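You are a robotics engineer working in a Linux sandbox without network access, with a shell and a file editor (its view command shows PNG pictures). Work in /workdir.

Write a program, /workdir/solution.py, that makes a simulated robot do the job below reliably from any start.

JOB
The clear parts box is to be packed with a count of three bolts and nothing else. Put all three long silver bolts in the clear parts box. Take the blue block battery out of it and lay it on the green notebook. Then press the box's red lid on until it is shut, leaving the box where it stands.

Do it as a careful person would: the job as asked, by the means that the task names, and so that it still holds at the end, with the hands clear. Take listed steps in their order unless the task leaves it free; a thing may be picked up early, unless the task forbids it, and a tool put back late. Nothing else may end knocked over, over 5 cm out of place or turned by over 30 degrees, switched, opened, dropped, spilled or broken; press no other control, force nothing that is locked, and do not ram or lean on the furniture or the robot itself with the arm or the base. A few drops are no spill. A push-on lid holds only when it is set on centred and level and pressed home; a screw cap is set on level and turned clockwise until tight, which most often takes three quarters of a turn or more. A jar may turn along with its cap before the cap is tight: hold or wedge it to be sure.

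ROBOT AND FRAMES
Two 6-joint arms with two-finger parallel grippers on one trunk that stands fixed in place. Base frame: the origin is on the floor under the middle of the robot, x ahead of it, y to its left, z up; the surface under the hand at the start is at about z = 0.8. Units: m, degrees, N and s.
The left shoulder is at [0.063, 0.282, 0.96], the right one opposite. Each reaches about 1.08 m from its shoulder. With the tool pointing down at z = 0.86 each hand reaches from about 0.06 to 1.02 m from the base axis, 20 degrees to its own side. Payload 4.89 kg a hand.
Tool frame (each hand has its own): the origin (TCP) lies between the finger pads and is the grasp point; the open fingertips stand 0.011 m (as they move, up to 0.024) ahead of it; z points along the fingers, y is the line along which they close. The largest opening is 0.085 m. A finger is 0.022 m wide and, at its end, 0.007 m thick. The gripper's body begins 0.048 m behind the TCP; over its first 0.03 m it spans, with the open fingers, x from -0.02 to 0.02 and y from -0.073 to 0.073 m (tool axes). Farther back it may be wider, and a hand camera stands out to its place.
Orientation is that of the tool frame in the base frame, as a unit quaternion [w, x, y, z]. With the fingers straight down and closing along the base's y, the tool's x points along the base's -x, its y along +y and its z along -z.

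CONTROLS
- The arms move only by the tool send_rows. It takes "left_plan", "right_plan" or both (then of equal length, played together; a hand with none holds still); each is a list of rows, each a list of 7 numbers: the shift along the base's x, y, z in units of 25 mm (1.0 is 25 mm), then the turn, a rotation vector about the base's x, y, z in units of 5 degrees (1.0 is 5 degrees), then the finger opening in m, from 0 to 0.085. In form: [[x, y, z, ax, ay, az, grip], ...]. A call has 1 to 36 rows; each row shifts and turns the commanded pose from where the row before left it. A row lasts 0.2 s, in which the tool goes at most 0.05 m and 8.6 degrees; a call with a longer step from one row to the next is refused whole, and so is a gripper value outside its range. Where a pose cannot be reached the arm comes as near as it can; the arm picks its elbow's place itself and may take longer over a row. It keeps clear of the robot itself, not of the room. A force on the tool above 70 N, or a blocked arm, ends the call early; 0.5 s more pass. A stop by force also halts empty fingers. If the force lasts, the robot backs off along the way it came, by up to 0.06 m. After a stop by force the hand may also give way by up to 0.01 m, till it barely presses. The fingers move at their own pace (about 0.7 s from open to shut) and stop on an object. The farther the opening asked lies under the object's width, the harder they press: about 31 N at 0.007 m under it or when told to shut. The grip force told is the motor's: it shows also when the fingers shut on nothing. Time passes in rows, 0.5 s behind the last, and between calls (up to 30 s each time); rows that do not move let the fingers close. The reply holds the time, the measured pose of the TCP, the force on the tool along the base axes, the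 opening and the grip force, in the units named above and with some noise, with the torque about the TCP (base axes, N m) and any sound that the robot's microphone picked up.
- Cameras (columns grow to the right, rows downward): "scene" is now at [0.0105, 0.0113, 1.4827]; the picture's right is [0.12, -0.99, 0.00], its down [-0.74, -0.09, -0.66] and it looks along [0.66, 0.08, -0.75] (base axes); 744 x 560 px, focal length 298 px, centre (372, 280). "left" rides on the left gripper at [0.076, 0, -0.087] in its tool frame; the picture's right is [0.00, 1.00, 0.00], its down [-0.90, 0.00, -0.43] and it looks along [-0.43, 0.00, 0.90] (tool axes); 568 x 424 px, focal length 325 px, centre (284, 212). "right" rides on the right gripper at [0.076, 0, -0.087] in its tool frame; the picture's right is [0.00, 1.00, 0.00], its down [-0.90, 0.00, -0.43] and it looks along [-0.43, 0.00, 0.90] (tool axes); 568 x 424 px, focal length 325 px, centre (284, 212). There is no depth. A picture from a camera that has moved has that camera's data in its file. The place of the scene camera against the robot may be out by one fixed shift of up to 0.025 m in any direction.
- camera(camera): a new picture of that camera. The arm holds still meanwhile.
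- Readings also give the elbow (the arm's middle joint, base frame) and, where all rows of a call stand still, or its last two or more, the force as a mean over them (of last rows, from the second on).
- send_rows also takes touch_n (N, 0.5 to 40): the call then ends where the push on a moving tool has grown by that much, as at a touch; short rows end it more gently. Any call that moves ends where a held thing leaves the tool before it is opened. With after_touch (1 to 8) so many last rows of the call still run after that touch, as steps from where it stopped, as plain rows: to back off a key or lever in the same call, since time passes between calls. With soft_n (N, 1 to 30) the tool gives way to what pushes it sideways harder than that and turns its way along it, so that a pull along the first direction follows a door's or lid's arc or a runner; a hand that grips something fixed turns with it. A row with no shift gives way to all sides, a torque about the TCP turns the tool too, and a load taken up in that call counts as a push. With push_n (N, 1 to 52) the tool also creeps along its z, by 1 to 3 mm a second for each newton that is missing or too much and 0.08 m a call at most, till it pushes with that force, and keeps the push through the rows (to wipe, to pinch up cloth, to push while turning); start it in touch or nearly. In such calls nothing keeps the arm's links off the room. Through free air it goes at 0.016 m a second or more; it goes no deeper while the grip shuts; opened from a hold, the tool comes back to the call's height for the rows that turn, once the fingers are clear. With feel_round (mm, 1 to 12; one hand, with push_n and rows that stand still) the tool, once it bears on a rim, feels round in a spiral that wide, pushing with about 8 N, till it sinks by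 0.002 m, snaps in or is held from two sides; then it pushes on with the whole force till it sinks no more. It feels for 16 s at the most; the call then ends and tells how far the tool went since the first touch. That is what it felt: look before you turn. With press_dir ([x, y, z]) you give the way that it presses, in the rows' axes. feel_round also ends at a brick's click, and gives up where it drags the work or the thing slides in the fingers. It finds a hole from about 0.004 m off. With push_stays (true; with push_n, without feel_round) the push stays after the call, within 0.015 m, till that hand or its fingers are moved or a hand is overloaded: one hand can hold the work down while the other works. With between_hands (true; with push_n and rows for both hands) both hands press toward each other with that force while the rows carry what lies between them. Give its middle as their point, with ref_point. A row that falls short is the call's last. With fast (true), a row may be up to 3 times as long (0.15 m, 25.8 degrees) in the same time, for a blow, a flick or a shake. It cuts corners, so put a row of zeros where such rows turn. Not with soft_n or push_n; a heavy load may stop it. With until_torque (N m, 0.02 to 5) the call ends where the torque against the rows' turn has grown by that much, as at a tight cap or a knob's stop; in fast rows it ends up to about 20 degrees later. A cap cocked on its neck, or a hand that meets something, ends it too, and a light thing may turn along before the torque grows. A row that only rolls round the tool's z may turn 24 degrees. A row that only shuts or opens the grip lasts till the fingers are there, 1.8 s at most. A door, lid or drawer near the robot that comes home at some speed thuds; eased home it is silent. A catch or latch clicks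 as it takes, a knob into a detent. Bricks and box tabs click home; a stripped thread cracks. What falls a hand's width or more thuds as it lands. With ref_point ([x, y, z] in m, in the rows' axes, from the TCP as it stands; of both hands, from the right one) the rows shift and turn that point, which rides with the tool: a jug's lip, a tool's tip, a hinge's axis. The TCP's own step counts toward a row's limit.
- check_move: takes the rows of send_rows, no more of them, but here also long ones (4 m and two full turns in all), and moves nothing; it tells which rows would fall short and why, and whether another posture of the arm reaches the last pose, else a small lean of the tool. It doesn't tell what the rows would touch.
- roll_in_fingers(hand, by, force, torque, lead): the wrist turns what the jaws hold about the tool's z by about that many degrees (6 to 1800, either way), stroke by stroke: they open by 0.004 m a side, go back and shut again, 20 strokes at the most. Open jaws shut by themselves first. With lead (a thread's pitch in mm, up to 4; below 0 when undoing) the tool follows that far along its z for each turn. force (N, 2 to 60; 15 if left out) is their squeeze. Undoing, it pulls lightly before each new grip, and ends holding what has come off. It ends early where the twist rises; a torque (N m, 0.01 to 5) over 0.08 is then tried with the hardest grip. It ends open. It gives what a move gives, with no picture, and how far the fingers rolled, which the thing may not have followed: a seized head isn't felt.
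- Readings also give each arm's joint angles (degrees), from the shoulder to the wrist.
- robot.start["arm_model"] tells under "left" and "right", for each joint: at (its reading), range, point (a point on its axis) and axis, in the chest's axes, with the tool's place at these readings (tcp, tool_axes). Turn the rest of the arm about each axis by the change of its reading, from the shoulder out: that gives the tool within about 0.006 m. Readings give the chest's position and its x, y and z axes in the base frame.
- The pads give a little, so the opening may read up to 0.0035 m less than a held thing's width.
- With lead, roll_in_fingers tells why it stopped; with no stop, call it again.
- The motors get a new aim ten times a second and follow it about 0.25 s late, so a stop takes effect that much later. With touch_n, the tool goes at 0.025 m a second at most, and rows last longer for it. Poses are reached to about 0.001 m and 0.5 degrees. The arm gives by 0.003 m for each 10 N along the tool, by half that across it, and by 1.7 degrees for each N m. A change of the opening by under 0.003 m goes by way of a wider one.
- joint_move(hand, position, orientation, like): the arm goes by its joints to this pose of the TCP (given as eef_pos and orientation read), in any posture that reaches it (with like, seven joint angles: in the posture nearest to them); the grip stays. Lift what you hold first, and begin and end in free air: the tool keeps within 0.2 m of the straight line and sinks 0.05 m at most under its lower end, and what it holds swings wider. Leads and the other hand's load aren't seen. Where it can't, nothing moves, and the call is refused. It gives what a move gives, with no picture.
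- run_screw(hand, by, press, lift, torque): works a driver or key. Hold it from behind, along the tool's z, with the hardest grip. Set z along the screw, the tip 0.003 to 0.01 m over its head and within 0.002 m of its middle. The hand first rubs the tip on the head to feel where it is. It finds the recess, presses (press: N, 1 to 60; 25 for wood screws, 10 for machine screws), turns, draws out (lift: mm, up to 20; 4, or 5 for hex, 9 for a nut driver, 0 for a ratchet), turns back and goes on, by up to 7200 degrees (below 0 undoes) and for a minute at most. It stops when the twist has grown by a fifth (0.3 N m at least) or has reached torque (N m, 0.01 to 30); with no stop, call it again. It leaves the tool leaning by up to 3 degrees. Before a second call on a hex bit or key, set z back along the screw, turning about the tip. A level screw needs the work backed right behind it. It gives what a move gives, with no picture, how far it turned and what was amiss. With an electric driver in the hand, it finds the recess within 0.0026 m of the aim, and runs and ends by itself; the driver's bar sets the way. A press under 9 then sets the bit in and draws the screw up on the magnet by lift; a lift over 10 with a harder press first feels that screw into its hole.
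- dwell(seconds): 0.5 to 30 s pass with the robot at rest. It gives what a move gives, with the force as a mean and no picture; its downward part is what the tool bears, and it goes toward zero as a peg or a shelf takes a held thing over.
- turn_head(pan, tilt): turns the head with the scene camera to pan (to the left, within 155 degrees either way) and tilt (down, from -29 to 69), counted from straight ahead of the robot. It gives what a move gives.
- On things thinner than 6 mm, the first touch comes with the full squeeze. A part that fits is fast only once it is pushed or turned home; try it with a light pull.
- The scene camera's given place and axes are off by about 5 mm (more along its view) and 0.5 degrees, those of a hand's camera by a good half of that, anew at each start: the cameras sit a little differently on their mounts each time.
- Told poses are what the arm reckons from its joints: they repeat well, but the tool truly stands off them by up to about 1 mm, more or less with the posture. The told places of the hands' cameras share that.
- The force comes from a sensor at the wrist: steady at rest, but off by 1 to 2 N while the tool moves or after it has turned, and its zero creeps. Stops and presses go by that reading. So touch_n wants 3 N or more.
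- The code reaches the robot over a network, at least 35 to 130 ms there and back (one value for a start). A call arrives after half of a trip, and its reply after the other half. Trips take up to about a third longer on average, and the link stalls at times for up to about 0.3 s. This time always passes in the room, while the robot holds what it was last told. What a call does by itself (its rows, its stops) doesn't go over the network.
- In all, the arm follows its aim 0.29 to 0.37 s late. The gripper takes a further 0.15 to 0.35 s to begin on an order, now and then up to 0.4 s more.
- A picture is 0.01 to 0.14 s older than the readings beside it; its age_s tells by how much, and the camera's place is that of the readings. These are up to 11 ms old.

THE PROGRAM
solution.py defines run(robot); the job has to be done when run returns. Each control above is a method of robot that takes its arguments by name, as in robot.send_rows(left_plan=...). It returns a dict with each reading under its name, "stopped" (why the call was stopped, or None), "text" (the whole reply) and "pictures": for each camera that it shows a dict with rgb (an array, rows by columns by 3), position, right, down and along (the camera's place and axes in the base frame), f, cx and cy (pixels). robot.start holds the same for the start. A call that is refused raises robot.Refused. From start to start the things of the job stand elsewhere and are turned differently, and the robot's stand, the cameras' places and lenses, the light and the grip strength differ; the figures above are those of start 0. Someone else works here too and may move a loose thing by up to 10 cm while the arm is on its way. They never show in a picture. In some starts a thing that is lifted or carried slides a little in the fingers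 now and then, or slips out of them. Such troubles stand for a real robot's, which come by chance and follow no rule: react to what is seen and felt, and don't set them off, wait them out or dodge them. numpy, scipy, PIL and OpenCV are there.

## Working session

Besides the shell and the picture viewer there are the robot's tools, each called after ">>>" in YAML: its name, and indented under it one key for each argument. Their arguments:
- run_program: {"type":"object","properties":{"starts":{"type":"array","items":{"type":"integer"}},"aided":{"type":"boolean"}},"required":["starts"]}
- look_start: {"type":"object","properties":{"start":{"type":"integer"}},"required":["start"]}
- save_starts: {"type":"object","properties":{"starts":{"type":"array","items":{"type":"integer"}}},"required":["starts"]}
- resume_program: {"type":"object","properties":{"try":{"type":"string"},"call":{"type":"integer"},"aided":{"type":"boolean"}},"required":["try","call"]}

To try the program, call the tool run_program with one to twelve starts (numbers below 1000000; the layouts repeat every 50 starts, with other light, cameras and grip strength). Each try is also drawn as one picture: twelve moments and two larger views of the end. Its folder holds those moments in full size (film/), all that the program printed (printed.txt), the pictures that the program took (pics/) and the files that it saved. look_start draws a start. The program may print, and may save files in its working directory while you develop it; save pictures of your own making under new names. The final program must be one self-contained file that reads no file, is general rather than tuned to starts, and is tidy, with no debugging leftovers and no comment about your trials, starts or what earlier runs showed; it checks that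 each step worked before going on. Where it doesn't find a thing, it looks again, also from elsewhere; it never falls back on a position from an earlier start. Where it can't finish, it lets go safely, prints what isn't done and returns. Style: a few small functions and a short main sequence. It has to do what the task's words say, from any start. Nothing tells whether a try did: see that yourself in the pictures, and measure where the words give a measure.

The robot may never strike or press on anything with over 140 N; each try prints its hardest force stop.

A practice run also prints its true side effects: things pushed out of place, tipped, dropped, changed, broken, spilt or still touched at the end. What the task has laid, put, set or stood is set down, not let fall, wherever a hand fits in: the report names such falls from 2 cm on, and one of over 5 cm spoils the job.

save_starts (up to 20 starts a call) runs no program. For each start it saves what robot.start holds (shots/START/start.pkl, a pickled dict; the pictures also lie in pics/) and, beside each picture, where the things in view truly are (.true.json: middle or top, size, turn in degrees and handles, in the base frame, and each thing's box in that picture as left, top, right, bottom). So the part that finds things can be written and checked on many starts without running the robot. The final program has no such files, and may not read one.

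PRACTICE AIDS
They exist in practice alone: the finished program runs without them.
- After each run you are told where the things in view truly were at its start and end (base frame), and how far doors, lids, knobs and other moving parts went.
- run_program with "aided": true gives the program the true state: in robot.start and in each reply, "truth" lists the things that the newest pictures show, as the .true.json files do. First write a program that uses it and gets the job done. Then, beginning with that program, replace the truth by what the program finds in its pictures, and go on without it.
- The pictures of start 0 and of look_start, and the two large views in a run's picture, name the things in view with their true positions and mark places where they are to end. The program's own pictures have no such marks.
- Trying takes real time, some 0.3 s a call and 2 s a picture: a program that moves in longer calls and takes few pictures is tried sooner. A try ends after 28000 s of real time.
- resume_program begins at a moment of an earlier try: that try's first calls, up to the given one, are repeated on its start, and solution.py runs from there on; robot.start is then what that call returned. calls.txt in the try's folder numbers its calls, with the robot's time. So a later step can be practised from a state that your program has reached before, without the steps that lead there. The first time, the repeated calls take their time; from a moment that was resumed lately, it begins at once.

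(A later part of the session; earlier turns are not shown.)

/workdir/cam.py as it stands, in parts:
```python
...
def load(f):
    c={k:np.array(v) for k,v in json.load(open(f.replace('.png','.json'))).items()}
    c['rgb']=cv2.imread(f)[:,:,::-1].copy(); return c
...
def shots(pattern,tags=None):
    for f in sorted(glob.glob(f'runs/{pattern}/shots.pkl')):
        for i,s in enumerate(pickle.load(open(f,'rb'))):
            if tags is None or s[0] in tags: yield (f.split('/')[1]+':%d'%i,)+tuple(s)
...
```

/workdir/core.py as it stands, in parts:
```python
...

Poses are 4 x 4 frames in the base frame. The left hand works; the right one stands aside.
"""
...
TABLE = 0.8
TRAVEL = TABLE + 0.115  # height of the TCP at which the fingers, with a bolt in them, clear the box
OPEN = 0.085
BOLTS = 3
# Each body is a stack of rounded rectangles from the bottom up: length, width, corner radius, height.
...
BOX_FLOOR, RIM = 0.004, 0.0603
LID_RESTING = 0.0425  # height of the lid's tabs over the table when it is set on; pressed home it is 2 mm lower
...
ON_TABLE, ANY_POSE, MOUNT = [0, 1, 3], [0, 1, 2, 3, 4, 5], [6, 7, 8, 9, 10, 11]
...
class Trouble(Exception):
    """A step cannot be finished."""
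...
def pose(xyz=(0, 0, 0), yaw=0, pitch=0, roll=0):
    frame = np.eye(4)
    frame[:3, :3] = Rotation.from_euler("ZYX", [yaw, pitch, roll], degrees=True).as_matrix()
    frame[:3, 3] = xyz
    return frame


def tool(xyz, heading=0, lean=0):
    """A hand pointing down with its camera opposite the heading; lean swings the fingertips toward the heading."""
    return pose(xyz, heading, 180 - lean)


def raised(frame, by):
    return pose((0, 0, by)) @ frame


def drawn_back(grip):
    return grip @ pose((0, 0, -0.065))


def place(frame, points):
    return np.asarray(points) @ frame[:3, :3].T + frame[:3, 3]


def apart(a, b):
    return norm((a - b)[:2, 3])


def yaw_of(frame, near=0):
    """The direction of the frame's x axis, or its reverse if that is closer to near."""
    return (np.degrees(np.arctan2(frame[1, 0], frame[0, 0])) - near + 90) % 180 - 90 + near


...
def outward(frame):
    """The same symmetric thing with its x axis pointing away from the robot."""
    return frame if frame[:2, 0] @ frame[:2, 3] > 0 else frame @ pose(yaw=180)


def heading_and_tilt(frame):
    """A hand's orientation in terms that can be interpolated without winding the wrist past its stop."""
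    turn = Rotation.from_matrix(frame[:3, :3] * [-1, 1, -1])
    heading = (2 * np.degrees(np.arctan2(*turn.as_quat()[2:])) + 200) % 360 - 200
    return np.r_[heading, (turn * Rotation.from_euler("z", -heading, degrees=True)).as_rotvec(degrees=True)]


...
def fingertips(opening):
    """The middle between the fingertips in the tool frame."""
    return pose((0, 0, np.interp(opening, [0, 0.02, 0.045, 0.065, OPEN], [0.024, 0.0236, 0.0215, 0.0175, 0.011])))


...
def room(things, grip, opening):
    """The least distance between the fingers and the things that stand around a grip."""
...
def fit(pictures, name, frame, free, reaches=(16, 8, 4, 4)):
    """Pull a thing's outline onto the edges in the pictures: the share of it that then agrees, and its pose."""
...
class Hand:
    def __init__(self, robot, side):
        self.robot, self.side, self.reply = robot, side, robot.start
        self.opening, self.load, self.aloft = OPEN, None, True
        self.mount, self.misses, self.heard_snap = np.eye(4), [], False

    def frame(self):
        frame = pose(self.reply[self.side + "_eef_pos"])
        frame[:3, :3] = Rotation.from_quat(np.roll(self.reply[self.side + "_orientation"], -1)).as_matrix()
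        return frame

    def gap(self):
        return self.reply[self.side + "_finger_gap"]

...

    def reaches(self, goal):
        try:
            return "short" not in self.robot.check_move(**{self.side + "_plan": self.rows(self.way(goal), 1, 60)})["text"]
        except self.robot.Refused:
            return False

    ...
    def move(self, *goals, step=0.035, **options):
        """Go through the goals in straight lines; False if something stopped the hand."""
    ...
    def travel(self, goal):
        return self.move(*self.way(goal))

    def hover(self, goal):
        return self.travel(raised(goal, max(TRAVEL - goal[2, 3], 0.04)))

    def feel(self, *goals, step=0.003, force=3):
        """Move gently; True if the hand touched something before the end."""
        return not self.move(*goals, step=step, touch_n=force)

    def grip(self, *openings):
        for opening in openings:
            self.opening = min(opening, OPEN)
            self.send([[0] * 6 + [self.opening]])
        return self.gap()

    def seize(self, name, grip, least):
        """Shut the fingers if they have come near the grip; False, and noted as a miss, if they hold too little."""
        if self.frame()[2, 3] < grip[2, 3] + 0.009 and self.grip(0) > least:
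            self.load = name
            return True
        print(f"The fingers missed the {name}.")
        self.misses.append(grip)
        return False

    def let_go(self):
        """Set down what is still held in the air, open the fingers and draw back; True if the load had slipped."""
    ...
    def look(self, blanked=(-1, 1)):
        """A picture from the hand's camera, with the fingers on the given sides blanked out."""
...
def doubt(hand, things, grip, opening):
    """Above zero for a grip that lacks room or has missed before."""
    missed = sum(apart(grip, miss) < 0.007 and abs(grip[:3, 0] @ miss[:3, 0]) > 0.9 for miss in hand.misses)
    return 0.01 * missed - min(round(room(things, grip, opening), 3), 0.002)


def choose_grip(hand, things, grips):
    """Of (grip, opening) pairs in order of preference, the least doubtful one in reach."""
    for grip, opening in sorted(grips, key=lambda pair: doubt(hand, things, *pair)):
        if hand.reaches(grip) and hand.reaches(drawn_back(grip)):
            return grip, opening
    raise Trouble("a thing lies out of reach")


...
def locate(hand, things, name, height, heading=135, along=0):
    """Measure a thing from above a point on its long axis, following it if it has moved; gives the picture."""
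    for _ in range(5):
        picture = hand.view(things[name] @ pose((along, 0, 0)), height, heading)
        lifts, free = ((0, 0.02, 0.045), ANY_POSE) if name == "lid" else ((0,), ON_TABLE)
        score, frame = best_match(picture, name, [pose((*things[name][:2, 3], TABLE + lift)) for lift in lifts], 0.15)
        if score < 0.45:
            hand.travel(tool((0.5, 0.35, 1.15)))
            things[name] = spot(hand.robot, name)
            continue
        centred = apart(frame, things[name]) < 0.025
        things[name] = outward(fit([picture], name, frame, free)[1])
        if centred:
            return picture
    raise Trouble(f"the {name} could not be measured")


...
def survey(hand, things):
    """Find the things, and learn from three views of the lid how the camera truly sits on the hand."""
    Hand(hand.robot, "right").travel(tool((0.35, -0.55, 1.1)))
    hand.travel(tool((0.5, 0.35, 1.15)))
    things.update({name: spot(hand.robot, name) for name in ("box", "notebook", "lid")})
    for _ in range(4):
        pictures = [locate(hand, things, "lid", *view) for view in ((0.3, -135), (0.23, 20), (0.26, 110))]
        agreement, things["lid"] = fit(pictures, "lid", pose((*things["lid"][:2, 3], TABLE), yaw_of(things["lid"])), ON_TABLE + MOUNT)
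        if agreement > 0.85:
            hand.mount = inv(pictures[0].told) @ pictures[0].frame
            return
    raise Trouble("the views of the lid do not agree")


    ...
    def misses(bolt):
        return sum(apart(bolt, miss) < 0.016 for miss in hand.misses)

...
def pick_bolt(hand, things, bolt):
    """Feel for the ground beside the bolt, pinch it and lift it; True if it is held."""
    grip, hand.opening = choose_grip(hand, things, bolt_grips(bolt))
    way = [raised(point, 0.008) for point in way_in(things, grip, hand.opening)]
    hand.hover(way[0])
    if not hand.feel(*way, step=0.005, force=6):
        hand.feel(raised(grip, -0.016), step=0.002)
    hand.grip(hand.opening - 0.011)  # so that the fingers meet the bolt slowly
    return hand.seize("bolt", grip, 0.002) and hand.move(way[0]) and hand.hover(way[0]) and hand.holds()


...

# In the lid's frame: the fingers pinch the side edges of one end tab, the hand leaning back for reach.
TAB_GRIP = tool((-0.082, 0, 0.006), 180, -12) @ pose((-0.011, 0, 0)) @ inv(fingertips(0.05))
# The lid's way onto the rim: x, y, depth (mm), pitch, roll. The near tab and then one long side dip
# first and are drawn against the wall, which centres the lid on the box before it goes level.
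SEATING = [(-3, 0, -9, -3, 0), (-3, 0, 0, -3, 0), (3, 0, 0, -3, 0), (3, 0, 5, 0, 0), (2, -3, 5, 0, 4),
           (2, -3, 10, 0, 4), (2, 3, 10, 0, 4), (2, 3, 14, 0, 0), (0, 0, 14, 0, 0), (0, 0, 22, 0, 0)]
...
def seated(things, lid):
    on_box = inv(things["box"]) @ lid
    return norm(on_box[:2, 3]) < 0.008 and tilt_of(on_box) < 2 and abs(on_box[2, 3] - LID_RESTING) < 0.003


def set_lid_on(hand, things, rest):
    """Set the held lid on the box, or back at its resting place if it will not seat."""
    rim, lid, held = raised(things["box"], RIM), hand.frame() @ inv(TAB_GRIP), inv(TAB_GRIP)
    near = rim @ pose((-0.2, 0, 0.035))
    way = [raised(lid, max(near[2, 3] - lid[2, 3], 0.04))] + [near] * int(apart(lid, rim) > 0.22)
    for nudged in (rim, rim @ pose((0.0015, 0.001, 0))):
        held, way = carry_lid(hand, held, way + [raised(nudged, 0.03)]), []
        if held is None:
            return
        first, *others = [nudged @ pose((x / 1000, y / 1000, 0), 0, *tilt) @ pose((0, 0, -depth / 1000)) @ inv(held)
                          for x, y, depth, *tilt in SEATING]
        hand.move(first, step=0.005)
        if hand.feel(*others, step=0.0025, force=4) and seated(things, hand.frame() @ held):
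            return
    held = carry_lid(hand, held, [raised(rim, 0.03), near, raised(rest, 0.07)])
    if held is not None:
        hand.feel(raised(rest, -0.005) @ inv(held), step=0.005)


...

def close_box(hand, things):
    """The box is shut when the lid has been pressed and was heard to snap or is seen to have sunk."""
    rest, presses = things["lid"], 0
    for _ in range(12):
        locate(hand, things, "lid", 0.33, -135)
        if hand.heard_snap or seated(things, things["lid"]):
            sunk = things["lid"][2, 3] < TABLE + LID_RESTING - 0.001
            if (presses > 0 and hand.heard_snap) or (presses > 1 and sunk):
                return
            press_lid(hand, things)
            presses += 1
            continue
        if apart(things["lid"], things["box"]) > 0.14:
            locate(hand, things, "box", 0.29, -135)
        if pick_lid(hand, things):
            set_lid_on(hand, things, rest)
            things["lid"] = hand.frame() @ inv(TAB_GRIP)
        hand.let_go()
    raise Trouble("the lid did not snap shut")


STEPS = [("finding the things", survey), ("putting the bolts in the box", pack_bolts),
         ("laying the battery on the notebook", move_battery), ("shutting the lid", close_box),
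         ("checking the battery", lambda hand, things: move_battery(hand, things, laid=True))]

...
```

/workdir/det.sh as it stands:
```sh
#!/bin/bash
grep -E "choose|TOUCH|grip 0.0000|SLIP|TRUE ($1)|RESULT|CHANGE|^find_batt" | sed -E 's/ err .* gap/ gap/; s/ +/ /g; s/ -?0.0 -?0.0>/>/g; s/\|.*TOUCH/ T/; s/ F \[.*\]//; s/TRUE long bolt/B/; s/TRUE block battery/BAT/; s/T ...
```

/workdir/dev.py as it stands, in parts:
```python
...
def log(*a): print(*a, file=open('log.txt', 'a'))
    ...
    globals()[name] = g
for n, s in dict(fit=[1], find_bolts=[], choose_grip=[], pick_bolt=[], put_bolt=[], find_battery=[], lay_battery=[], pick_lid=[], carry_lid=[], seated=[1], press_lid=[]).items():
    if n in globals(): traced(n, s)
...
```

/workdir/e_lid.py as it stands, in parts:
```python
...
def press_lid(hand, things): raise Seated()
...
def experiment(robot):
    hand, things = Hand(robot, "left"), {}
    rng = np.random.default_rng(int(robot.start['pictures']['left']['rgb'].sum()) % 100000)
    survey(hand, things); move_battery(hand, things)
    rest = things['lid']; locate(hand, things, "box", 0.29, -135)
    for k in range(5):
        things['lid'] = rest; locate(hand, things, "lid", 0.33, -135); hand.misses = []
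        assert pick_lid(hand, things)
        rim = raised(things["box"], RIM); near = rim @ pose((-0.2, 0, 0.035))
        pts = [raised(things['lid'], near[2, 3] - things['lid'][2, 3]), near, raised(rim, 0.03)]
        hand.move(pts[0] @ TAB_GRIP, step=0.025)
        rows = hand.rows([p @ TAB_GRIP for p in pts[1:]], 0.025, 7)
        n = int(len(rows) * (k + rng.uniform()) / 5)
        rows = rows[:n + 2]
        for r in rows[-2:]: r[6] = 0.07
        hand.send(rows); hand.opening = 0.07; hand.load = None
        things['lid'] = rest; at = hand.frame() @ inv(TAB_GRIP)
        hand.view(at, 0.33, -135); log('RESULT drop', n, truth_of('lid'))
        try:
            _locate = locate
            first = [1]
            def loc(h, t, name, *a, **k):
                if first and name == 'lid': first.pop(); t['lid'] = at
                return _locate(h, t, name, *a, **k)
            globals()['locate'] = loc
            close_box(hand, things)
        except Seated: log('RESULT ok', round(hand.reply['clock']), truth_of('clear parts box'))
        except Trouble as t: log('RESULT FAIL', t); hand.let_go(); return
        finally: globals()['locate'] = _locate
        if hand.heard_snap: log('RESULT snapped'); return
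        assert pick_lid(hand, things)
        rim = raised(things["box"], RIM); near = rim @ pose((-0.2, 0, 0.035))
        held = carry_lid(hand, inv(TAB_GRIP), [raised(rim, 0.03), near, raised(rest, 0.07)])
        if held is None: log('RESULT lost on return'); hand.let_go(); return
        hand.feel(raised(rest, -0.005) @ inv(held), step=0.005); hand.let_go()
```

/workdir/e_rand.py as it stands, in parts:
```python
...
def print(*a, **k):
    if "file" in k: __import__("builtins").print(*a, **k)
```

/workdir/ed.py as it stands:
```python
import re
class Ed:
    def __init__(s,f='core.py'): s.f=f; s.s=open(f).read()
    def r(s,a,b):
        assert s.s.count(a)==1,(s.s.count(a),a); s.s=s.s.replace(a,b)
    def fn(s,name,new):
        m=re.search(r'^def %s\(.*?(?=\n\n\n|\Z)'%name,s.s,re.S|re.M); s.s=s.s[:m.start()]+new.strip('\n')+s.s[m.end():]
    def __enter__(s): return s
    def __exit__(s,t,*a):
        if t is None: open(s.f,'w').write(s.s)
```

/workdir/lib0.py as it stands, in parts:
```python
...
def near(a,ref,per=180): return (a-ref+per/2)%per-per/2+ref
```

```bash
cd /workdir && for d in runs/055*; do echo $d; grep -E "RESULT" $d/log.txt | cut -c8- | tr -d '[](,)' | tr '\n' ';'; echo; done
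```

```text
runs/055_start151
drop 0 0.633 -0.167 0.818 -135.0 0;ok 180 0.905 0.156 0.83 -135.0 0;drop 4 0.689 -0.085 0.825 -135.0 4;ok 272 0.905 0.156 0.83 -135.0 0;drop 9 0.787 -0.021 0.826 -141.0 20;FAIL a thing lies out of reach;
runs/055_start152
drop 2 0.729 -0.113 0.827 -137.0 6;ok 186 0.975 0.155 0.83 -135.0 0;drop 5 0.782 -0.056 0.825 -142.0 4;ok 277 0.974 0.155 0.83 -136.0 0;drop 9 0.844 -0.021 0.821 -106.0 5;FAIL a thing lies out of reach;
runs/055_start154
drop 2 0.682 -0.159 0.825 -137.0 4;ok 175 0.941 0.121 0.83 -135.0 0;drop 4 0.753 -0.131 0.822 -153.0 8;ok 270 0.941 0.121 0.83 -136.0 0;drop 7 0.779 -0.05 0.834 -136.0 6;ok 363 0.942 0.122 0.83 -135.0 0;drop 13 0.851 0.033 0.853 -135.0 15;FAIL a thing lies out of reach;
runs/055_start158
drop 2 0.635 -0.079 0.825 -136.0 4;ok 207 0.869 0.191 0.83 -135.0 0;drop 5 0.662 -0.04 0.825 -136.0 4;ok 294 0.869 0.192 0.83 -135.0 0;drop 10 0.735 0.041 0.826 -122.0 5;ok 380 0.869 0.191 0.83 -135.0 0;drop 14 0.802 0.123 0.856 -131.0 16;ok 470 0.869 0.191 0.83 -136.0 0;drop 17 0.853 0.175 0.864 45.0 5;ok 549 0.87 0.191 0.83 -136.0 0;
```

```bash
cd /workdir && sed -n '/drop 13/,$p' runs/055_start154/log.txt | ./det.sh "lid|block" | cut -c1-1500; python - <<'EOF'
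import pickle, numpy as np, cv2
ims=[]
for d,pick in (('055_start154',None),('055_start154',-1),('055_start151',-1),('055_start152',-1)):
    S=pickle.load(open(f'runs/{d}/shots.pkl','rb'))
    if pick is None:
        pick=[i for i,s in enumerate(S) if any(t['name']=='lid' and t['centre']==[0.851,0.033,0.853] for t in s[2])][0]
    ims.append(S[pick][1]['rgb'])
cv2.imwrite('o.png',np.vstack([np.hstack(ims[:2]),np.hstack(ims[2:])])[...,::-1])
EOF
```

```text
RESULT drop 13 [([0.851, 0.033, 0.853], -135.0, 15)];G [<784.1 -34.2 833.3|-135.1 19.2 -17.6> 0.065]; t425 feel <782.5 -37.4 849.9 T ; BAT [0.761, -0.012, 0.822] 9.0 90;G [<783.9 -34.2 833.5|-135.1 18.6 -18.2> 0.065]; t441 feel <781.0 -37.5 850.6 T ; BAT [0.766, -0.015, 0.822] 9.0 90; TRUE lid [0.854, 0.033, 0.853] -134.0 15;G [<787.7 -35.4 832.8|-134.2 19.2 -18.0> 0.065]; t457 feel <783.9 -38.9 850.3 T ; BAT [0.771, -0.018, 0.822] 10.0 90; TRUE lid [0.858, 0.032, 0.853] -132.0 15;G [<793.4 -38.1 832.9|-132.8 20.0 -17.3> 0.065]; t472 feel <791.1 -41.7 849.9 T ; BAT [0.776, -0.021, 0.822] 9.0 90; TRUE lid [0.862, 0.031, 0.853] -131.0 15;G [<799.5 -40.9 832.8|-131.1 20.9 -16.6> 0.065]; t487 feel <796.7 -43.9 849.6 T ; BAT [0.782, -0.025, 0.822] 8.0 90; TRUE lid [0.865, 0.03, 0.853] -129.0 15;G [<805.7 -43.4 833.0|-129.3 21.5 -15.9> 0.065]; t503 feel <802.8 -47.7 849.5 T ; BAT [0.787, -0.028, 0.822] 8.0 90; TRUE lid [0.869, 0.03, 0.853] -127.0 15;G [<811.9 -45.5 832.7|-127.2 22.1 -15.2> 0.065]; t519 feel <809.1 -49.9 849.7 T ; BAT [0.792, -0.03, 0.822] 8.0 90; TRUE lid [0.872, 0.03, 0.853] -125.0 15;G [<818.1 -47.3 832.5|-125.1 22.6 -14.4> 0.065]; t534 feel <815.8 -52.2 849.6 T ; BAT [0.798, -0.033, 0.822] 7.0 90; TRUE lid [0.876, 0.03, 0.853] -122.0 15;G [<825.1 -49.3 832.4|-122.7 23.4 -13.5> 0.065]; t550 feel <823.2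 -53.9 849.8 T ; BAT [0.803, -0.035, 0.822] 8.0 90; TRUE lid [0.879, 0.03, 0.853] -121.0 15;RESULT FAIL a thing lies out of reach;
```

View /workdir/o.png

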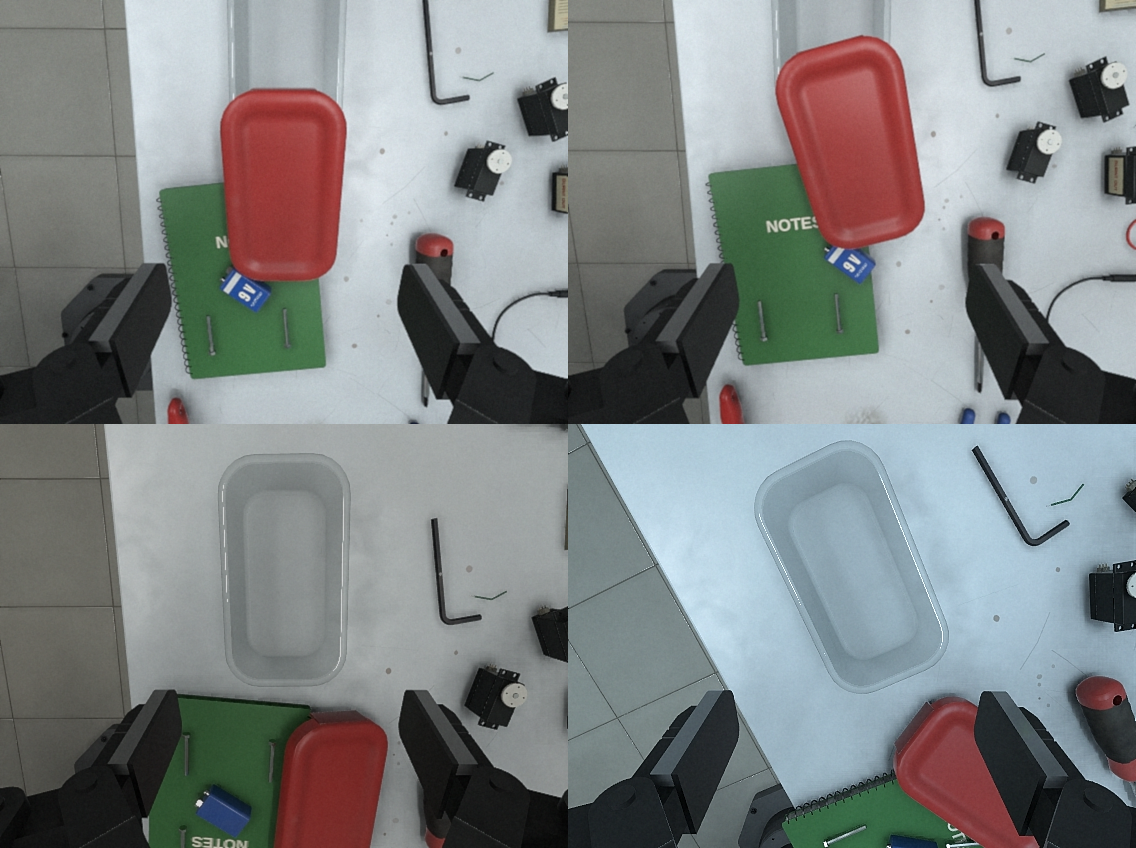

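```bash
cd /workdir && cp core.py core_054.py && python - <<'EOF'
from ed import Ed
with Ed() as e:
    e.r('''# In the lid's frame: the fingers pinch the side edges of one end tab, the hand leaning back for reach.
TAB_GRIP = tool((-0.082, 0, 0.006), 180, -12) @ pose((-0.011, 0, 0)) @ inv(fingertips(0.05))
''', '')
    e.r("The left hand works; the right one stands aside.", "The left hand works; the right one only fetches a lid out of its reach.")
    e.r("OPEN = 0.085\n", 'PARKED = {"left": (0.5, 0.35, 1.15), "right": (0.35, -0.55, 1.1)}\nOPEN = 0.085\n')
    e.r('''    def feel(self,''', '''    def park(self):
        self.travel(tool(PARKED[self.side]))

    def feel(self,''')
    e.r('''    Hand(hand.robot, "right").travel(tool((0.35, -0.55, 1.1)))
    hand.travel(tool((0.5, 0.35, 1.15)))
''', '''    Hand(hand.robot, "right", hand.reply).park()
    hand.park()
''')
    e.r("hand.travel(tool((0.5, 0.35, 1.15)))", "hand.park()")
    e.r("def __init__(self, robot, side):\n        self.robot, self.side, self.reply = robot, side, robot.start",
        "def __init__(self, robot, side, reply):\n        self.robot, self.side, self.reply = robot, side, reply")
    e.r('Hand(robot, "left"), {}', 'Hand(robot, "left", robot.start), {}')
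    e.r('''    def seize(self, name, grip, least):
        """Shut the fingers if they have come near the grip; False, and noted as a miss, if they hold too little."""
        if self.frame()[2, 3] < grip[2, 3] + 0.009 and self.grip(0) > least:''', '''    def seize(self, name, grip, least, stages=()):
        """Shut the fingers, gently by stages, if they have come near the grip; a miss if they hold too little."""
        if self.frame()[2, 3] < grip[2, 3] + 0.009 and self.grip(*stages, 0) > least:''')
    e.r('''    hand.grip(hand.opening - 0.011)  # so that the fingers meet the bolt slowly
    return hand.seize("bolt", grip, 0.002) and hand.move''', '''    seized = hand.seize("bolt", grip, 0.002, [hand.opening - 0.011])
    return seized and hand.move''')
    e.fn("pick_lid", '''
def lid_grips(lid):
    """On the side edges of an end tab, just clear of the lid's body. Leaning away from it reaches farthest."""
    for (lean, x), yaw in product(((-12, -0.082), (0, -0.083), (12, -0.0867)), (0, 180)):
        tips = lid @ pose(yaw=yaw) @ tool((x, 0, 0.006), 180, lean) @ pose((-0.011, 0, 0))
        yield tips @ inv(fingertips(0.05)), 0.068


def pick_lid(hand, things):
    """Pinch the lid and lift it. Gives its pose in the tool frame, or None if it had moved, was missed or is lost."""
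    grip, hand.opening = choose_grip(hand, things, lid_grips(things["lid"]))
    held = outward(inv(grip) @ things["lid"])
    lid = grip @ held
    hand.hover(grip)
    agreement, seen = fit([hand.look()], "lid", lid, ON_TABLE)
    if agreement < 0.5 or apart(seen, lid) > 0.008:
        return None
    hand.feel(lid @ raised(inv(held), 0.03), step=0.005)
    hand.feel(grip)
    if not hand.seize("lid", grip, 0.047, (0.056, 0.052)) or hand.gap() > 0.053:
        return None
    return carry_lid(hand, things, held, [raised(lid, max(TABLE + RIM + 0.035 - lid[2, 3], 0.04))])
''')
    e.fn("carry_lid", '''
def carry_lid(hand, things, held, goals):
    """Bring the lid to each goal, measuring after each how it sits in the tool frame; None if it is lost."""
    for goal in goals:
        arrived = hand.move(goal @ inv(held), step=0.025)
        things["lid"] = hand.frame() @ held
        if not arrived or hand.gap() < 0.04:
            return None
        agreement, lid = fit([hand.look(blanked=())], "lid", things["lid"], ANY_POSE, (40, 30, 16, 8, 4, 4))
        if agreement > 0.6:
            held = inv(hand.frame()) @ lid
    return held
''')
    e.fn("set_lid_on", '''
def put_lid_back(hand, things, held):
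    """Set the held lid down where it first lay, turning it as little as the arm's reach allows."""
    rest = things["lid's place"]
    yaw = yaw_of(rest, heading_and_tilt(hand.frame())[0] + 180)
    goal, _ = choose_grip(hand, things, [(pose(rest[:3, 3], yaw + turn) @ inv(held), 0.05) for turn in (0, 180)])
    if carry_lid(hand, things, held, [raised(goal, RIM + 0.03) @ held]) is not None:
        hand.feel(raised(goal, -0.005), step=0.005)


def set_lid_on(hand, things, held):
    """Set the held lid on the box, or back at its place if this grip does not reach there or it will not seat."""
    rim = raised(things["box"], RIM)
    way = [rim @ pose((-0.2, 0, 0.035))] if apart(things["lid"], rim) > 0.22 else []
    for nudged in (rim, rim @ pose((0.0015, 0.001, 0))):
        way.append(raised(nudged, 0.03))
        if not all(hand.reaches(goal @ inv(held)) for goal in way):
            break
        held, way = carry_lid(hand, things, held, way), []
        if held is None:
            return
        first, *others = [nudged @ pose((x / 1000, y / 1000, 0), 0, *tilt) @ pose((0, 0, -depth / 1000)) @ inv(held)
                          for x, y, depth, *tilt in SEATING]
        hand.move(first, step=0.005)
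        if hand.feel(*others, step=0.0025, force=4) and seated(things, hand.frame() @ held):
            return
        hand.hover(hand.frame())
    put_lid_back(hand, things, held)


def fetch_lid(hand, things):
    """The right hand puts a lid that the left one cannot get at back at its place."""
    hand.park()
    other = Hand(hand.robot, "right", hand.reply)
    other.misses, hand.misses = hand.misses, []
    try:
        held = pick_lid(other, things)
        if held is not None:
            put_lid_back(other, things, held)
    finally:
        other.let_go()
        other.park()
''')
    e.fn("close_box", '''
def close_box(hand, things):
    """The box is shut when the lid has been pressed and was heard to snap or is seen to have sunk."""
    things["lid's place"], presses = things["lid"], 0
    for _ in range(14):
        locate(hand, things, "lid", 0.33, -135)
        grips = (grip for grip, opening in lid_grips(things["lid"]) if doubt(hand, things, grip, opening) < 0.015)
        if hand.heard_snap or seated(things, things["lid"]):
            sunk = things["lid"][2, 3] < TABLE + LID_RESTING - 0.001
            if (presses > 0 and hand.heard_snap) or (presses > 1 and sunk):
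                return
            press_lid(hand, things)
            presses += 1
        elif any(hand.reaches(grip, drawn_back(grip)) for grip in grips):
            if apart(things["lid"], things["box"]) > 0.14:
                locate(hand, things, "box", 0.29, -135)
            held = pick_lid(hand, things)
            if held is not None:
                set_lid_on(hand, things, held)
            hand.let_go()
        else:
            fetch_lid(hand, things)
    raise Trouble("the lid did not snap shut")
''')
    e.r('''    def reaches(self, goal):
        try:
            return "short" not in self.robot.check_move(**{self.side + "_plan": self.rows(self.way(goal), 1, 60)})["text"]
''', '''    def reaches(self, goal, *further):
        rows = self.rows([*self.way(goal), *further], 1, 40)
        try:
            return "short" not in self.robot.check_move(**{self.side + "_plan": rows})["text"]
''')
    e.r("if hand.reaches(grip) and hand.reaches(drawn_back(grip)):", "if hand.reaches(grip, drawn_back(grip)):")
    e.r("if not all(hand.reaches(goal @ inv(held)) for goal in way):", "if not hand.reaches(*way @ inv(held)):")
with Ed('e_lid.py') as e:
    e.r('Hand(robot, "left")', 'Hand(robot, "left", robot.start)')
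    e.r('''        assert pick_lid(hand, things)
        rim = raised(things["box"], RIM); near = rim @ pose((-0.2, 0, 0.035))
        pts = [raised(things['lid'], near[2, 3] - things['lid'][2, 3]), near, raised(rim, 0.03)]
        hand.move(pts[0] @ TAB_GRIP, step=0.025)
''', '''        TAB_GRIP = inv(pick_lid(hand, things))
        rim = raised(things["box"], RIM); near = rim @ pose((-0.2, 0, 0.035))
        pts = [0, near, raised(rim, 0.03)]
''')
    e.r("(k + rng.uniform()) / 5", "(0.35 + 0.65 * (k + rng.uniform()) / 5)")
    e.s = e.s[:e.s.index("        assert pick_lid")] + '''        held = pick_lid(hand, things)
        if held is None: log('RESULT lost on return'); hand.let_go(); return
        put_lid_back(hand, things, held); hand.let_go()
'''
with Ed('dev.py') as e:
    e.r("press_lid=[]", "press_lid=[], fetch_lid=[], put_lid_back=[]")
EOF
cat core.py dev.py e_lid.py > solution.py; python - <<'EOF'
from core import *
th={'lid':pose((0.6,-0.2,0.8),45),'box':pose((0.9,0.15,0.8),45),'notebook':pose((0.7,0.03,0.8),45)}
for g,o in lid_grips(th['lid']): print(round(room(th,g,o),4), outward(inv(g)@th['lid'])[0].round(3), heading_and_tilt(g).round())
EOF
```

```text
0.0017 [ 0.978 -0.     0.208  0.09 ] [-135.    8.   -8.   -0.]
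0.0017 [ 0.978 -0.     0.208  0.09 ] [45. -8.  8. -0.]
0.0019 [ 1.    -0.    -0.     0.094] [-135.   -0.    0.   -0.]
0.0019 [ 1.    -0.    -0.     0.094] [45.  0. -0. -0.]
0.0021 [ 0.978 -0.    -0.208  0.097] [-135.   -8.    8.   -0.]
0.0021 [ 0.978 -0.    -0.208  0.097] [45.  8. -8. -0.]
```

```bash
cd /workdir && python - <<'EOF'
from ed import Ed
with Ed() as e:
    e.r('''        hand.feel(raised(goal, -0.005), step=0.005)
''', '''        hand.feel(raised(goal, -0.005), step=0.005)
    hand.misses.clear()
''')
    e.r("for _ in range(14):\n        locate(hand, things, \"lid\"", "for _ in range(18):\n        locate(hand, things, \"lid\"")
EOF
cat core.py dev.py e_lid.py > solution.py; python -m pyflakes core.py 2>/dev/null; python -c "import solution"
```

```text
(no output)
```

>>> run_program:
  starts: [151,152,154]
  aided: true

```text
start 151: the program ran to its end; ended at 622 s after 434 calls; force stops 0; side effects: none; picture: runs/056_start151/film.png
truly, at the start (base frame, m): long bolt middle [0.725, 0.105, 0.817], turned 40.0 degrees; clear parts box middle [0.905, 0.156, 0.83], turned -135.0 degrees; long bolt middle [0.648, 0.042, 0.817], turned 40.0 degrees; block battery middle [0.88, 0.131, 0.828], turned -135.0 degrees; notebook middle [0.711, 0.042, 0.806], turned 130.0 degrees; hand brush middle [0.498, -0.133, 0.818], turned -132.0 degrees; lid middle [0.619, -0.18, 0.818], turned -135.0 degrees; pliers middle [0.673, -0.291, 0.808], turned -143.0 degrees; insulating tape middle [0.679, -0.467, 0.809], turned -135.0 degrees; cross screwdriver middle [0.824, -0.145, 0.815], turned -131.0 degrees; black fan lead middle [0.836, -0.333, 0.802]
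truly, at the end (base frame, m): clear parts box middle [0.905, 0.156, 0.83], turned -135.0 degrees; block battery middle [0.711, 0.046, 0.822], turned -170.0 degrees; notebook middle [0.712, 0.041, 0.806], turned 130.0 degrees; lid middle [0.619, -0.181, 0.818], turned 45.0 degrees; hand brush middle [0.498, -0.133, 0.818], turned -132.0 degrees; pliers middle [0.673, -0.291, 0.808], turned -143.0 degrees; insulating tape middle [0.679, -0.467, 0.809], turned -135.0 degrees; black fan lead middle [0.836, -0.333, 0.802]; cross screwdriver middle [0.824, -0.145, 0.815], turned -131.0 degrees; top tool cabinet drawer middle [0.635, -0.14, 0.537], slid to 0.0 (shut 0.0, open 0.315); red fan lead middle [0.969, -0.313, 0.802]; test fan middle [0.948, -0.424, 0.844], turned -135.0 degrees
truly, parts that move: fan rotor turns from 0 (shut) to 360 (open) degrees: 0 at the start, 0 to 0 on the way, 0 at the end; top tool cabinet drawer slides from 0 (shut) to 315 (open) mm: 0 at the start, 0 to 0 on the way, 0 at the end; second tool cabinet drawer slides from 0 (shut) to 315 (open) mm: 0 at the start, 0 to 0 on the way, 0 at the end; board socket slides from 0 (shut) to 0 (open) mm: -0 at the start, -0 to -0 on the way, -0 at the end
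The fingers missed the lid.

start 152: the program ran to its end; ended at 589 s after 439 calls; force stops 0; side effects: none; picture: runs/056_start152/film.png
truly, at the start (base frame, m): long bolt middle [0.688, 0.025, 0.817], turned 134.0 degrees; clear parts box middle [0.976, 0.156, 0.83], turned -135.0 degrees; long bolt middle [0.757, -0.047, 0.817], turned 134.0 degrees; long bolt middle [0.746, 0.081, 0.817], turned 134.0 degrees; block battery middle [0.951, 0.131, 0.828], turned -135.0 degrees; notebook middle [0.752, 0.016, 0.806], turned -136.0 degrees; hand brush middle [0.568, -0.133, 0.818], turned -132.0 degrees; lid middle [0.689, -0.18, 0.818], turned -135.0 degrees; pliers middle [0.744, -0.291, 0.808], turned -143.0 degrees
truly, at the end (base frame, m): long bolt middle [0.689, 0.027, 0.816], turned 134.0 degrees; clear parts box middle [0.975, 0.156, 0.83], turned -135.0 degrees; long bolt middle [0.758, -0.046, 0.816], turned 134.0 degrees; long bolt middle [0.747, 0.082, 0.816], turned 134.0 degrees; block battery middle [0.748, 0.018, 0.822], turned -170.0 degrees; notebook middle [0.752, 0.016, 0.806], turned -136.0 degrees; lid middle [0.856, 0.037, 0.825], turned -135.0 degrees; cross screwdriver middle [0.895, -0.145, 0.815], turned -131.0 degrees; spare servo middle [1.032, -0.049, 0.821], turned -150.0 degrees; pliers middle [0.744, -0.291, 0.808], turned -143.0 degrees; hand brush middle [0.568, -0.133, 0.818], turned -132.0 degrees; burnt out servo middle [1.085, -0.131, 0.82], turned -127.0 degrees; black fan lead middle [0.907, -0.333, 0.802]; red fan lead middle [1.04, -0.313, 0.802]; top tool cabinet drawer middle [0.705, -0.14, 0.537], slid to 0.0 (shut 0.0, open 0.315)
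truly, parts that move: fan rotor turns from 0 (shut) to 360 (open) degrees: 0 at the start, 0 to 0 on the way, 0 at the end; top tool cabinet drawer slides from 0 (shut) to 315 (open) mm: 0 at the start, 0 to 0 on the way, 0 at the end; second tool cabinet drawer slides from 0 (shut) to 315 (open) mm: 0 at the start, 0 to 0 on the way, 0 at the end
The fingers missed the lid.
The fingers missed the lid.
The fingers missed the lid.
The fingers missed the lid.
The fingers missed the lid.
The fingers missed the lid.
The fingers missed the lid.
The fingers missed the lid.
The fingers missed the lid.
The fingers missed the lid.
The fingers missed the lid.
The fingers missed the lid.
The fingers missed the lid.
The fingers missed the lid.
The fingers missed the lid.
The fingers missed the lid.
The fingers missed the lid.
The fingers missed the lid.

start 154: the program ran to its end; ended at 612 s after 444 calls; force stops 0; side effects: none; picture: runs/056_start154/film.png
truly, at the start (base frame, m): long bolt middle [0.753, -0.072, 0.817], turned -129.0 degrees; clear parts box middle [0.94, 0.12, 0.83], turned -135.0 degrees; long bolt middle [0.815, 0.006, 0.817], turned -129.0 degrees; long bolt middle [0.69, -0.022, 0.817], turned -129.0 degrees; block battery middle [0.916, 0.096, 0.828], turned -135.0 degrees; notebook middle [0.754, -0.007, 0.806], turned -39.0 degrees; lid middle [0.654, -0.216, 0.818], turned -135.0 degrees; hand brush middle [0.533, -0.169, 0.818], turned -132.0 degrees; pliers middle [0.709, -0.327, 0.808], turned -143.0 degrees; cross screwdriver middle [0.859, -0.18, 0.815], turned -131.0 degrees; insulating tape middle [0.714, -0.502, 0.809], turned -135.0 degrees; black fan lead middle [0.872, -0.369, 0.802]
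truly, at the end (base frame, m): clear parts box middle [0.94, 0.122, 0.83], turned -135.0 degrees; notebook middle [0.754, -0.007, 0.806], turned -39.0 degrees; lid middle [0.654, -0.215, 0.818], turned -135.0 degrees; hand brush middle [0.533, -0.169, 0.818], turned -132.0 degrees; pliers middle [0.709, -0.327, 0.808], turned -143.0 degrees; insulating tape middle [0.714, -0.502, 0.809], turned -135.0 degrees; black fan lead middle [0.872, -0.369, 0.802]; cross screwdriver middle [0.859, -0.18, 0.815], turned -131.0 degrees; top tool cabinet drawer middle [0.67, -0.175, 0.537], slid to 0.0 (shut 0.0, open 0.315); red fan lead middle [1.004, -0.348, 0.802]
truly, parts that move: top tool cabinet drawer slides from 0 (shut) to 315 (open) mm: 0 at the start, 0 to 0 on the way, 0 at the end; fan rotor turns from 0 (shut) to 360 (open) degrees: 0 at the start, 0 to 0 on the way, 0 at the end; second tool cabinet drawer slides from 0 (shut) to 315 (open) mm: 0 at the start, 0 to 0 on the way, 0 at the end
```

```bash
cd /workdir && cat > lidsum.sh <<'EOF'
for d in runs/$1*; do echo $d; grep -E "RESULT|^fetch|^put_lid|pick_lid -> None" $d/log.txt | sed 's/RESULT //; s/ -> None//' | tr -d '[](,)' | tr '\n' ';'; echo; done
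EOF
sh lidsum.sh 056
```

```text
runs/056_start151
drop 7 0.737 -0.025 0.833 -135.0 7;ok 177 0.905 0.156 0.83 -135.0 0;put_lid_back;drop 9 0.787 0.003 0.825 -123.0 16;put_lid_back;fetch_lid;ok 319 0.905 0.157 0.83 -135.0 0;put_lid_back;drop 12 0.81 0.06 0.852 -135.0 14;pick_lid;ok 424 0.905 0.156 0.83 -135.0 0;put_lid_back;drop 14 0.831 0.08 0.854 44.0 16;ok 508 0.904 0.156 0.83 -135.0 0;put_lid_back;drop 17 0.878 0.121 0.865 45.0 11;ok 594 0.905 0.156 0.83 -135.0 0;put_lid_back;
runs/056_start152
drop 8 0.821 -0.027 0.825 -134.0 5;ok 184 0.975 0.156 0.83 -135.0 0;put_lid_back;drop 10 0.856 0.037 0.825 -135.0 4;pick_lid;pick_lid;pick_lid;pick_lid;fetch_lid;pick_lid;pick_lid;pick_lid;pick_lid;fetch_lid;pick_lid;pick_lid;pick_lid;pick_lid;fetch_lid;pick_lid;pick_lid;pick_lid;pick_lid;fetch_lid;pick_lid;pick_lid;FAIL the lid did not snap shut;
runs/056_start154
drop 8 0.785 -0.049 0.833 -141.0 7;ok 174 0.94 0.121 0.83 -135.0 0;put_lid_back;drop 9 0.802 -0.013 0.831 -132.0 10;ok 265 0.94 0.122 0.83 -135.0 0;put_lid_back;drop 11 0.83 0.005 0.858 -133.0 18;put_lid_back;ok 404 0.939 0.121 0.83 -135.0 0;put_lid_back;drop 15 0.878 0.06 0.857 -134.0 15;ok 493 0.941 0.123 0.83 -135.0 0;put_lid_back;drop 18 0.918 0.099 0.864 -135.0 6;ok 583 0.94 0.122 0.83 -135.0 0;put_lid_back;
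```

```bash
cd /workdir && sed -n '/drop 10/,$p' runs/056_start152/log.txt | ./det.sh "lid|block" | cut -c1-900; sed -n '/drop 10/,$p' runs/056_start152/log.txt | grep "fit lid" | head -3;  sed -n '/drop 11/,/RESULT ok/p' runs/056_start154/log.txt | grep -E "TRUE lid|fit lid|choose|TOUCH|seated|carry" | cut -c1-75 | tr '\n' ';'; python - <<'EOF'
import pickle, numpy as np, cv2
S=pickle.load(open(f'runs/056_start152/shots.pkl','rb'))
i=[i for i,s in enumerate(S) if any(t['name']=='lid' and t['centre']==[0.856,0.037,0.825] for t in s[2])][0]
j=[k for k in range(i,len(S)) if S[k][0].startswith('pick_lid')][0]
cv2.imwrite('o.png',np.hstack([S[i][1]['rgb'],S[j][1]['rgb']])[...,::-1])
EOF
```

```text
RESULT drop 10 [([0.856, 0.037, 0.825], -135.0, 4)];G [<786.8 -30.9 837.2|-135.4 5.4 -5.3> 0.068]; t246 feel <787.7 -30.3 847.8 T ;G [<786.8 -30.6 837.2|-135.4 5.3 -5.4> 0.068]; t262 feel <787.7 -29.2 848.1 T ;G [<921.8 102.5 827.0|44.6 5.4 -5.5> 0.068]; t279 feel <922.1 103.7 875.9 T ; t280 feel <922.1 103.7 875.8 T ;G [<786.6 -30.9 836.7|-135.3 5.4 -5.5> 0.068]; t304 feel <787.7 -31.0 848.2 T ; BAT [0.749, 0.018, 0.822] -170.0 90;G [<786.6 -30.8 836.9|-135.4 5.3 -5.5> 0.068]; t327 feel <787.3 -30.4 847.7 T ;G [<786.9 -31.0 837.0|-135.4 5.3 -5.5> 0.068]; t342 feel <788.0 -29.6 847.8 T ; BAT [0.748, 0.018, 0.822] -170.0 90;G [<921.9 102.7 827.0|44.6 5.4 -5.6> 0.068]; t359 feel <922.5 103.0 876.1 T ; t360 feel <922.5 102.9 876.1 T ;G [<786.8 -31.1 836.4|-135.4 5.6 -5.5> 0.068]; t384 feel <787.9 -31.3 847.7 T ;G [<786.6 -30.8 837.0|-135.4 5.3 -5.5> 0.068]; t407 feel <787.9 -29.6 847.7 T ;G
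fit lid -> [1 <854.4 35.7 806.0|44.6 4.5 0.1>]
fit lid -> [1 <854.8 35.7 806.0|44.6 4.5 0.1>]
fit lid -> [1 <854.3 36.1 806.1|44.6 4.4 -0.0>]
fit lid -> [1 <831.6 10.5 839.2|46.9 -17.0 7.4>];seated <831.6 10.5 839.2|46.9 -17.0 7.4> -> False;choose_grip -> [<889.6 67.2 893.3|47.3 26.3 -14.2> 0.068];fit lid -> [0.8511 <831.9 10.7 839.3|-132.5 17.0 -7.2>];      TRUE lid [0.829, 0.006, 0.912] -133.0 18;  look #47 carry_lid<g;fit lid -> [0.975 <830.7 10.3 894.1|-133.2 16.2 -6.9>];carry_lid -> <98.3 -0.0 8.6|-179.7 0.4 12.7>;choose_grip -> [<720.8 -149.2 830.0|45.0 9.2 -8.7> 0.05];      TRUE lid [0.655, -0.215, 0.909] -135.0 0;  look #48 carry_lid<g;fit lid -> [1 <654.8 -214.8 890.4|-135.8 -0.1 0.4>];carry_lid -> <97.7 -0.0 8.6|-179.7 0.9 12.9>;  t346 feel <721.3 -149.5 829.3|44.9 9.1 -8.8> err [ 0.5 -0.3  4.3] gap 0.0;      TRUE lid [0.655, -0.215, 0.818] -135.0 0;fit lid -> [1 <656.0 -215.1 799.5|44.7 0.1 -0.7>];seated <656.0 -215.1 799.5|44.7 0.1 -0.7> -> False;choose_grip -> [<586.9 -283.2 823.3|-135.2 7.9 -9.0> 0.068];fit lid -> [1 <656.0 -215.6 799.5|44.7 0.1 -0.7>];      TRUE lid [0.655, -0.214, 0.914] -135.0 0;  look #52 carry_lid<g;fit lid -> [1 <655.9 -215.1 896.5|45.0 0.1 0.7>];carry_lid -> <90.3 0.1 41.6|-180.2 1.2 -12.0>;      TRUE lid [0.798, -0.018, 0.914] -135.0 0;  look #53 carry_lid<g;fit lid -> [1 <798.7 -18.1 895.8|45.0 -0.2 -0.6>];      TRUE lid [0.939, 0.122, 0.909] -135.0 0;  look #54 carry_lid<g;fit lid -> [1 <940.0 121.8 890.9|44.9 -0.1 0.2>];carry_lid -> <90.4 -0.6 42.1|-180.3 0.9 -11.9>;  t396 feel <870.4 53.1 864.6|-135.8 7.7 -9.6> err [-0.9 -0.6  3.7] gap 0.0;seated <940.2 120.9 842.7|44.5 -0.4 -0.2> -> True;fit lid -> [1 <940.0 121.0 841.5|44.5 -0.3 -0.4>];seated <940.0 121.0 841.5|44.5 -0.3 -0.4> -> True;
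```

View /workdir/o.png

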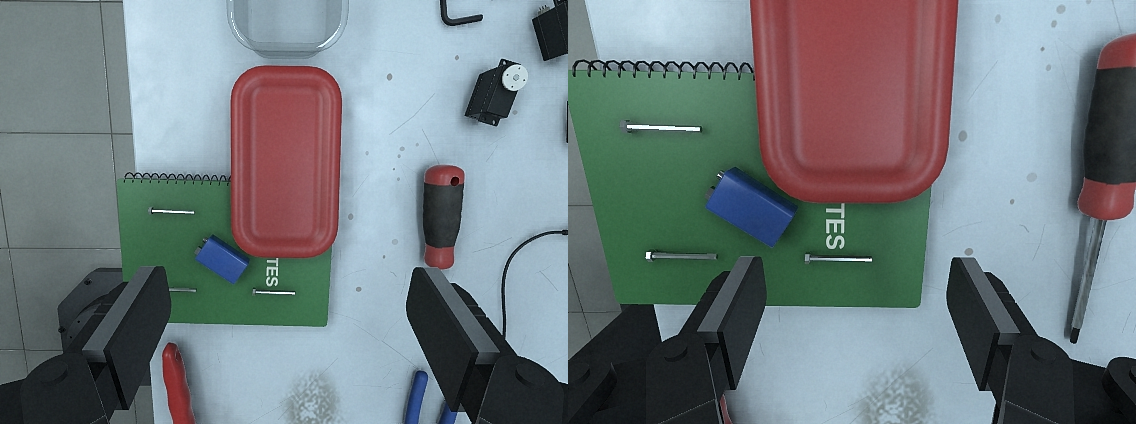

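```bash
cd /workdir && python - <<'EOF'
from ed import Ed
with Ed() as e:
    e.r('hand.seize("lid", grip, 0.047', 'hand.seize("lid", raised(grip, 0.005), 0.047')
with Ed('e_lid.py') as e:
    e.r("(0.35 + 0.65 * (k + rng.uniform()) / 5)", "(0.35 + 0.65 * (k + rng.uniform()) / 5 if k < 2 else rng.uniform(0.35, 0.65))")
EOF
cat core.py dev.py e_lid.py > solution.py; python -c "import solution"
```

```text
(no output)
```

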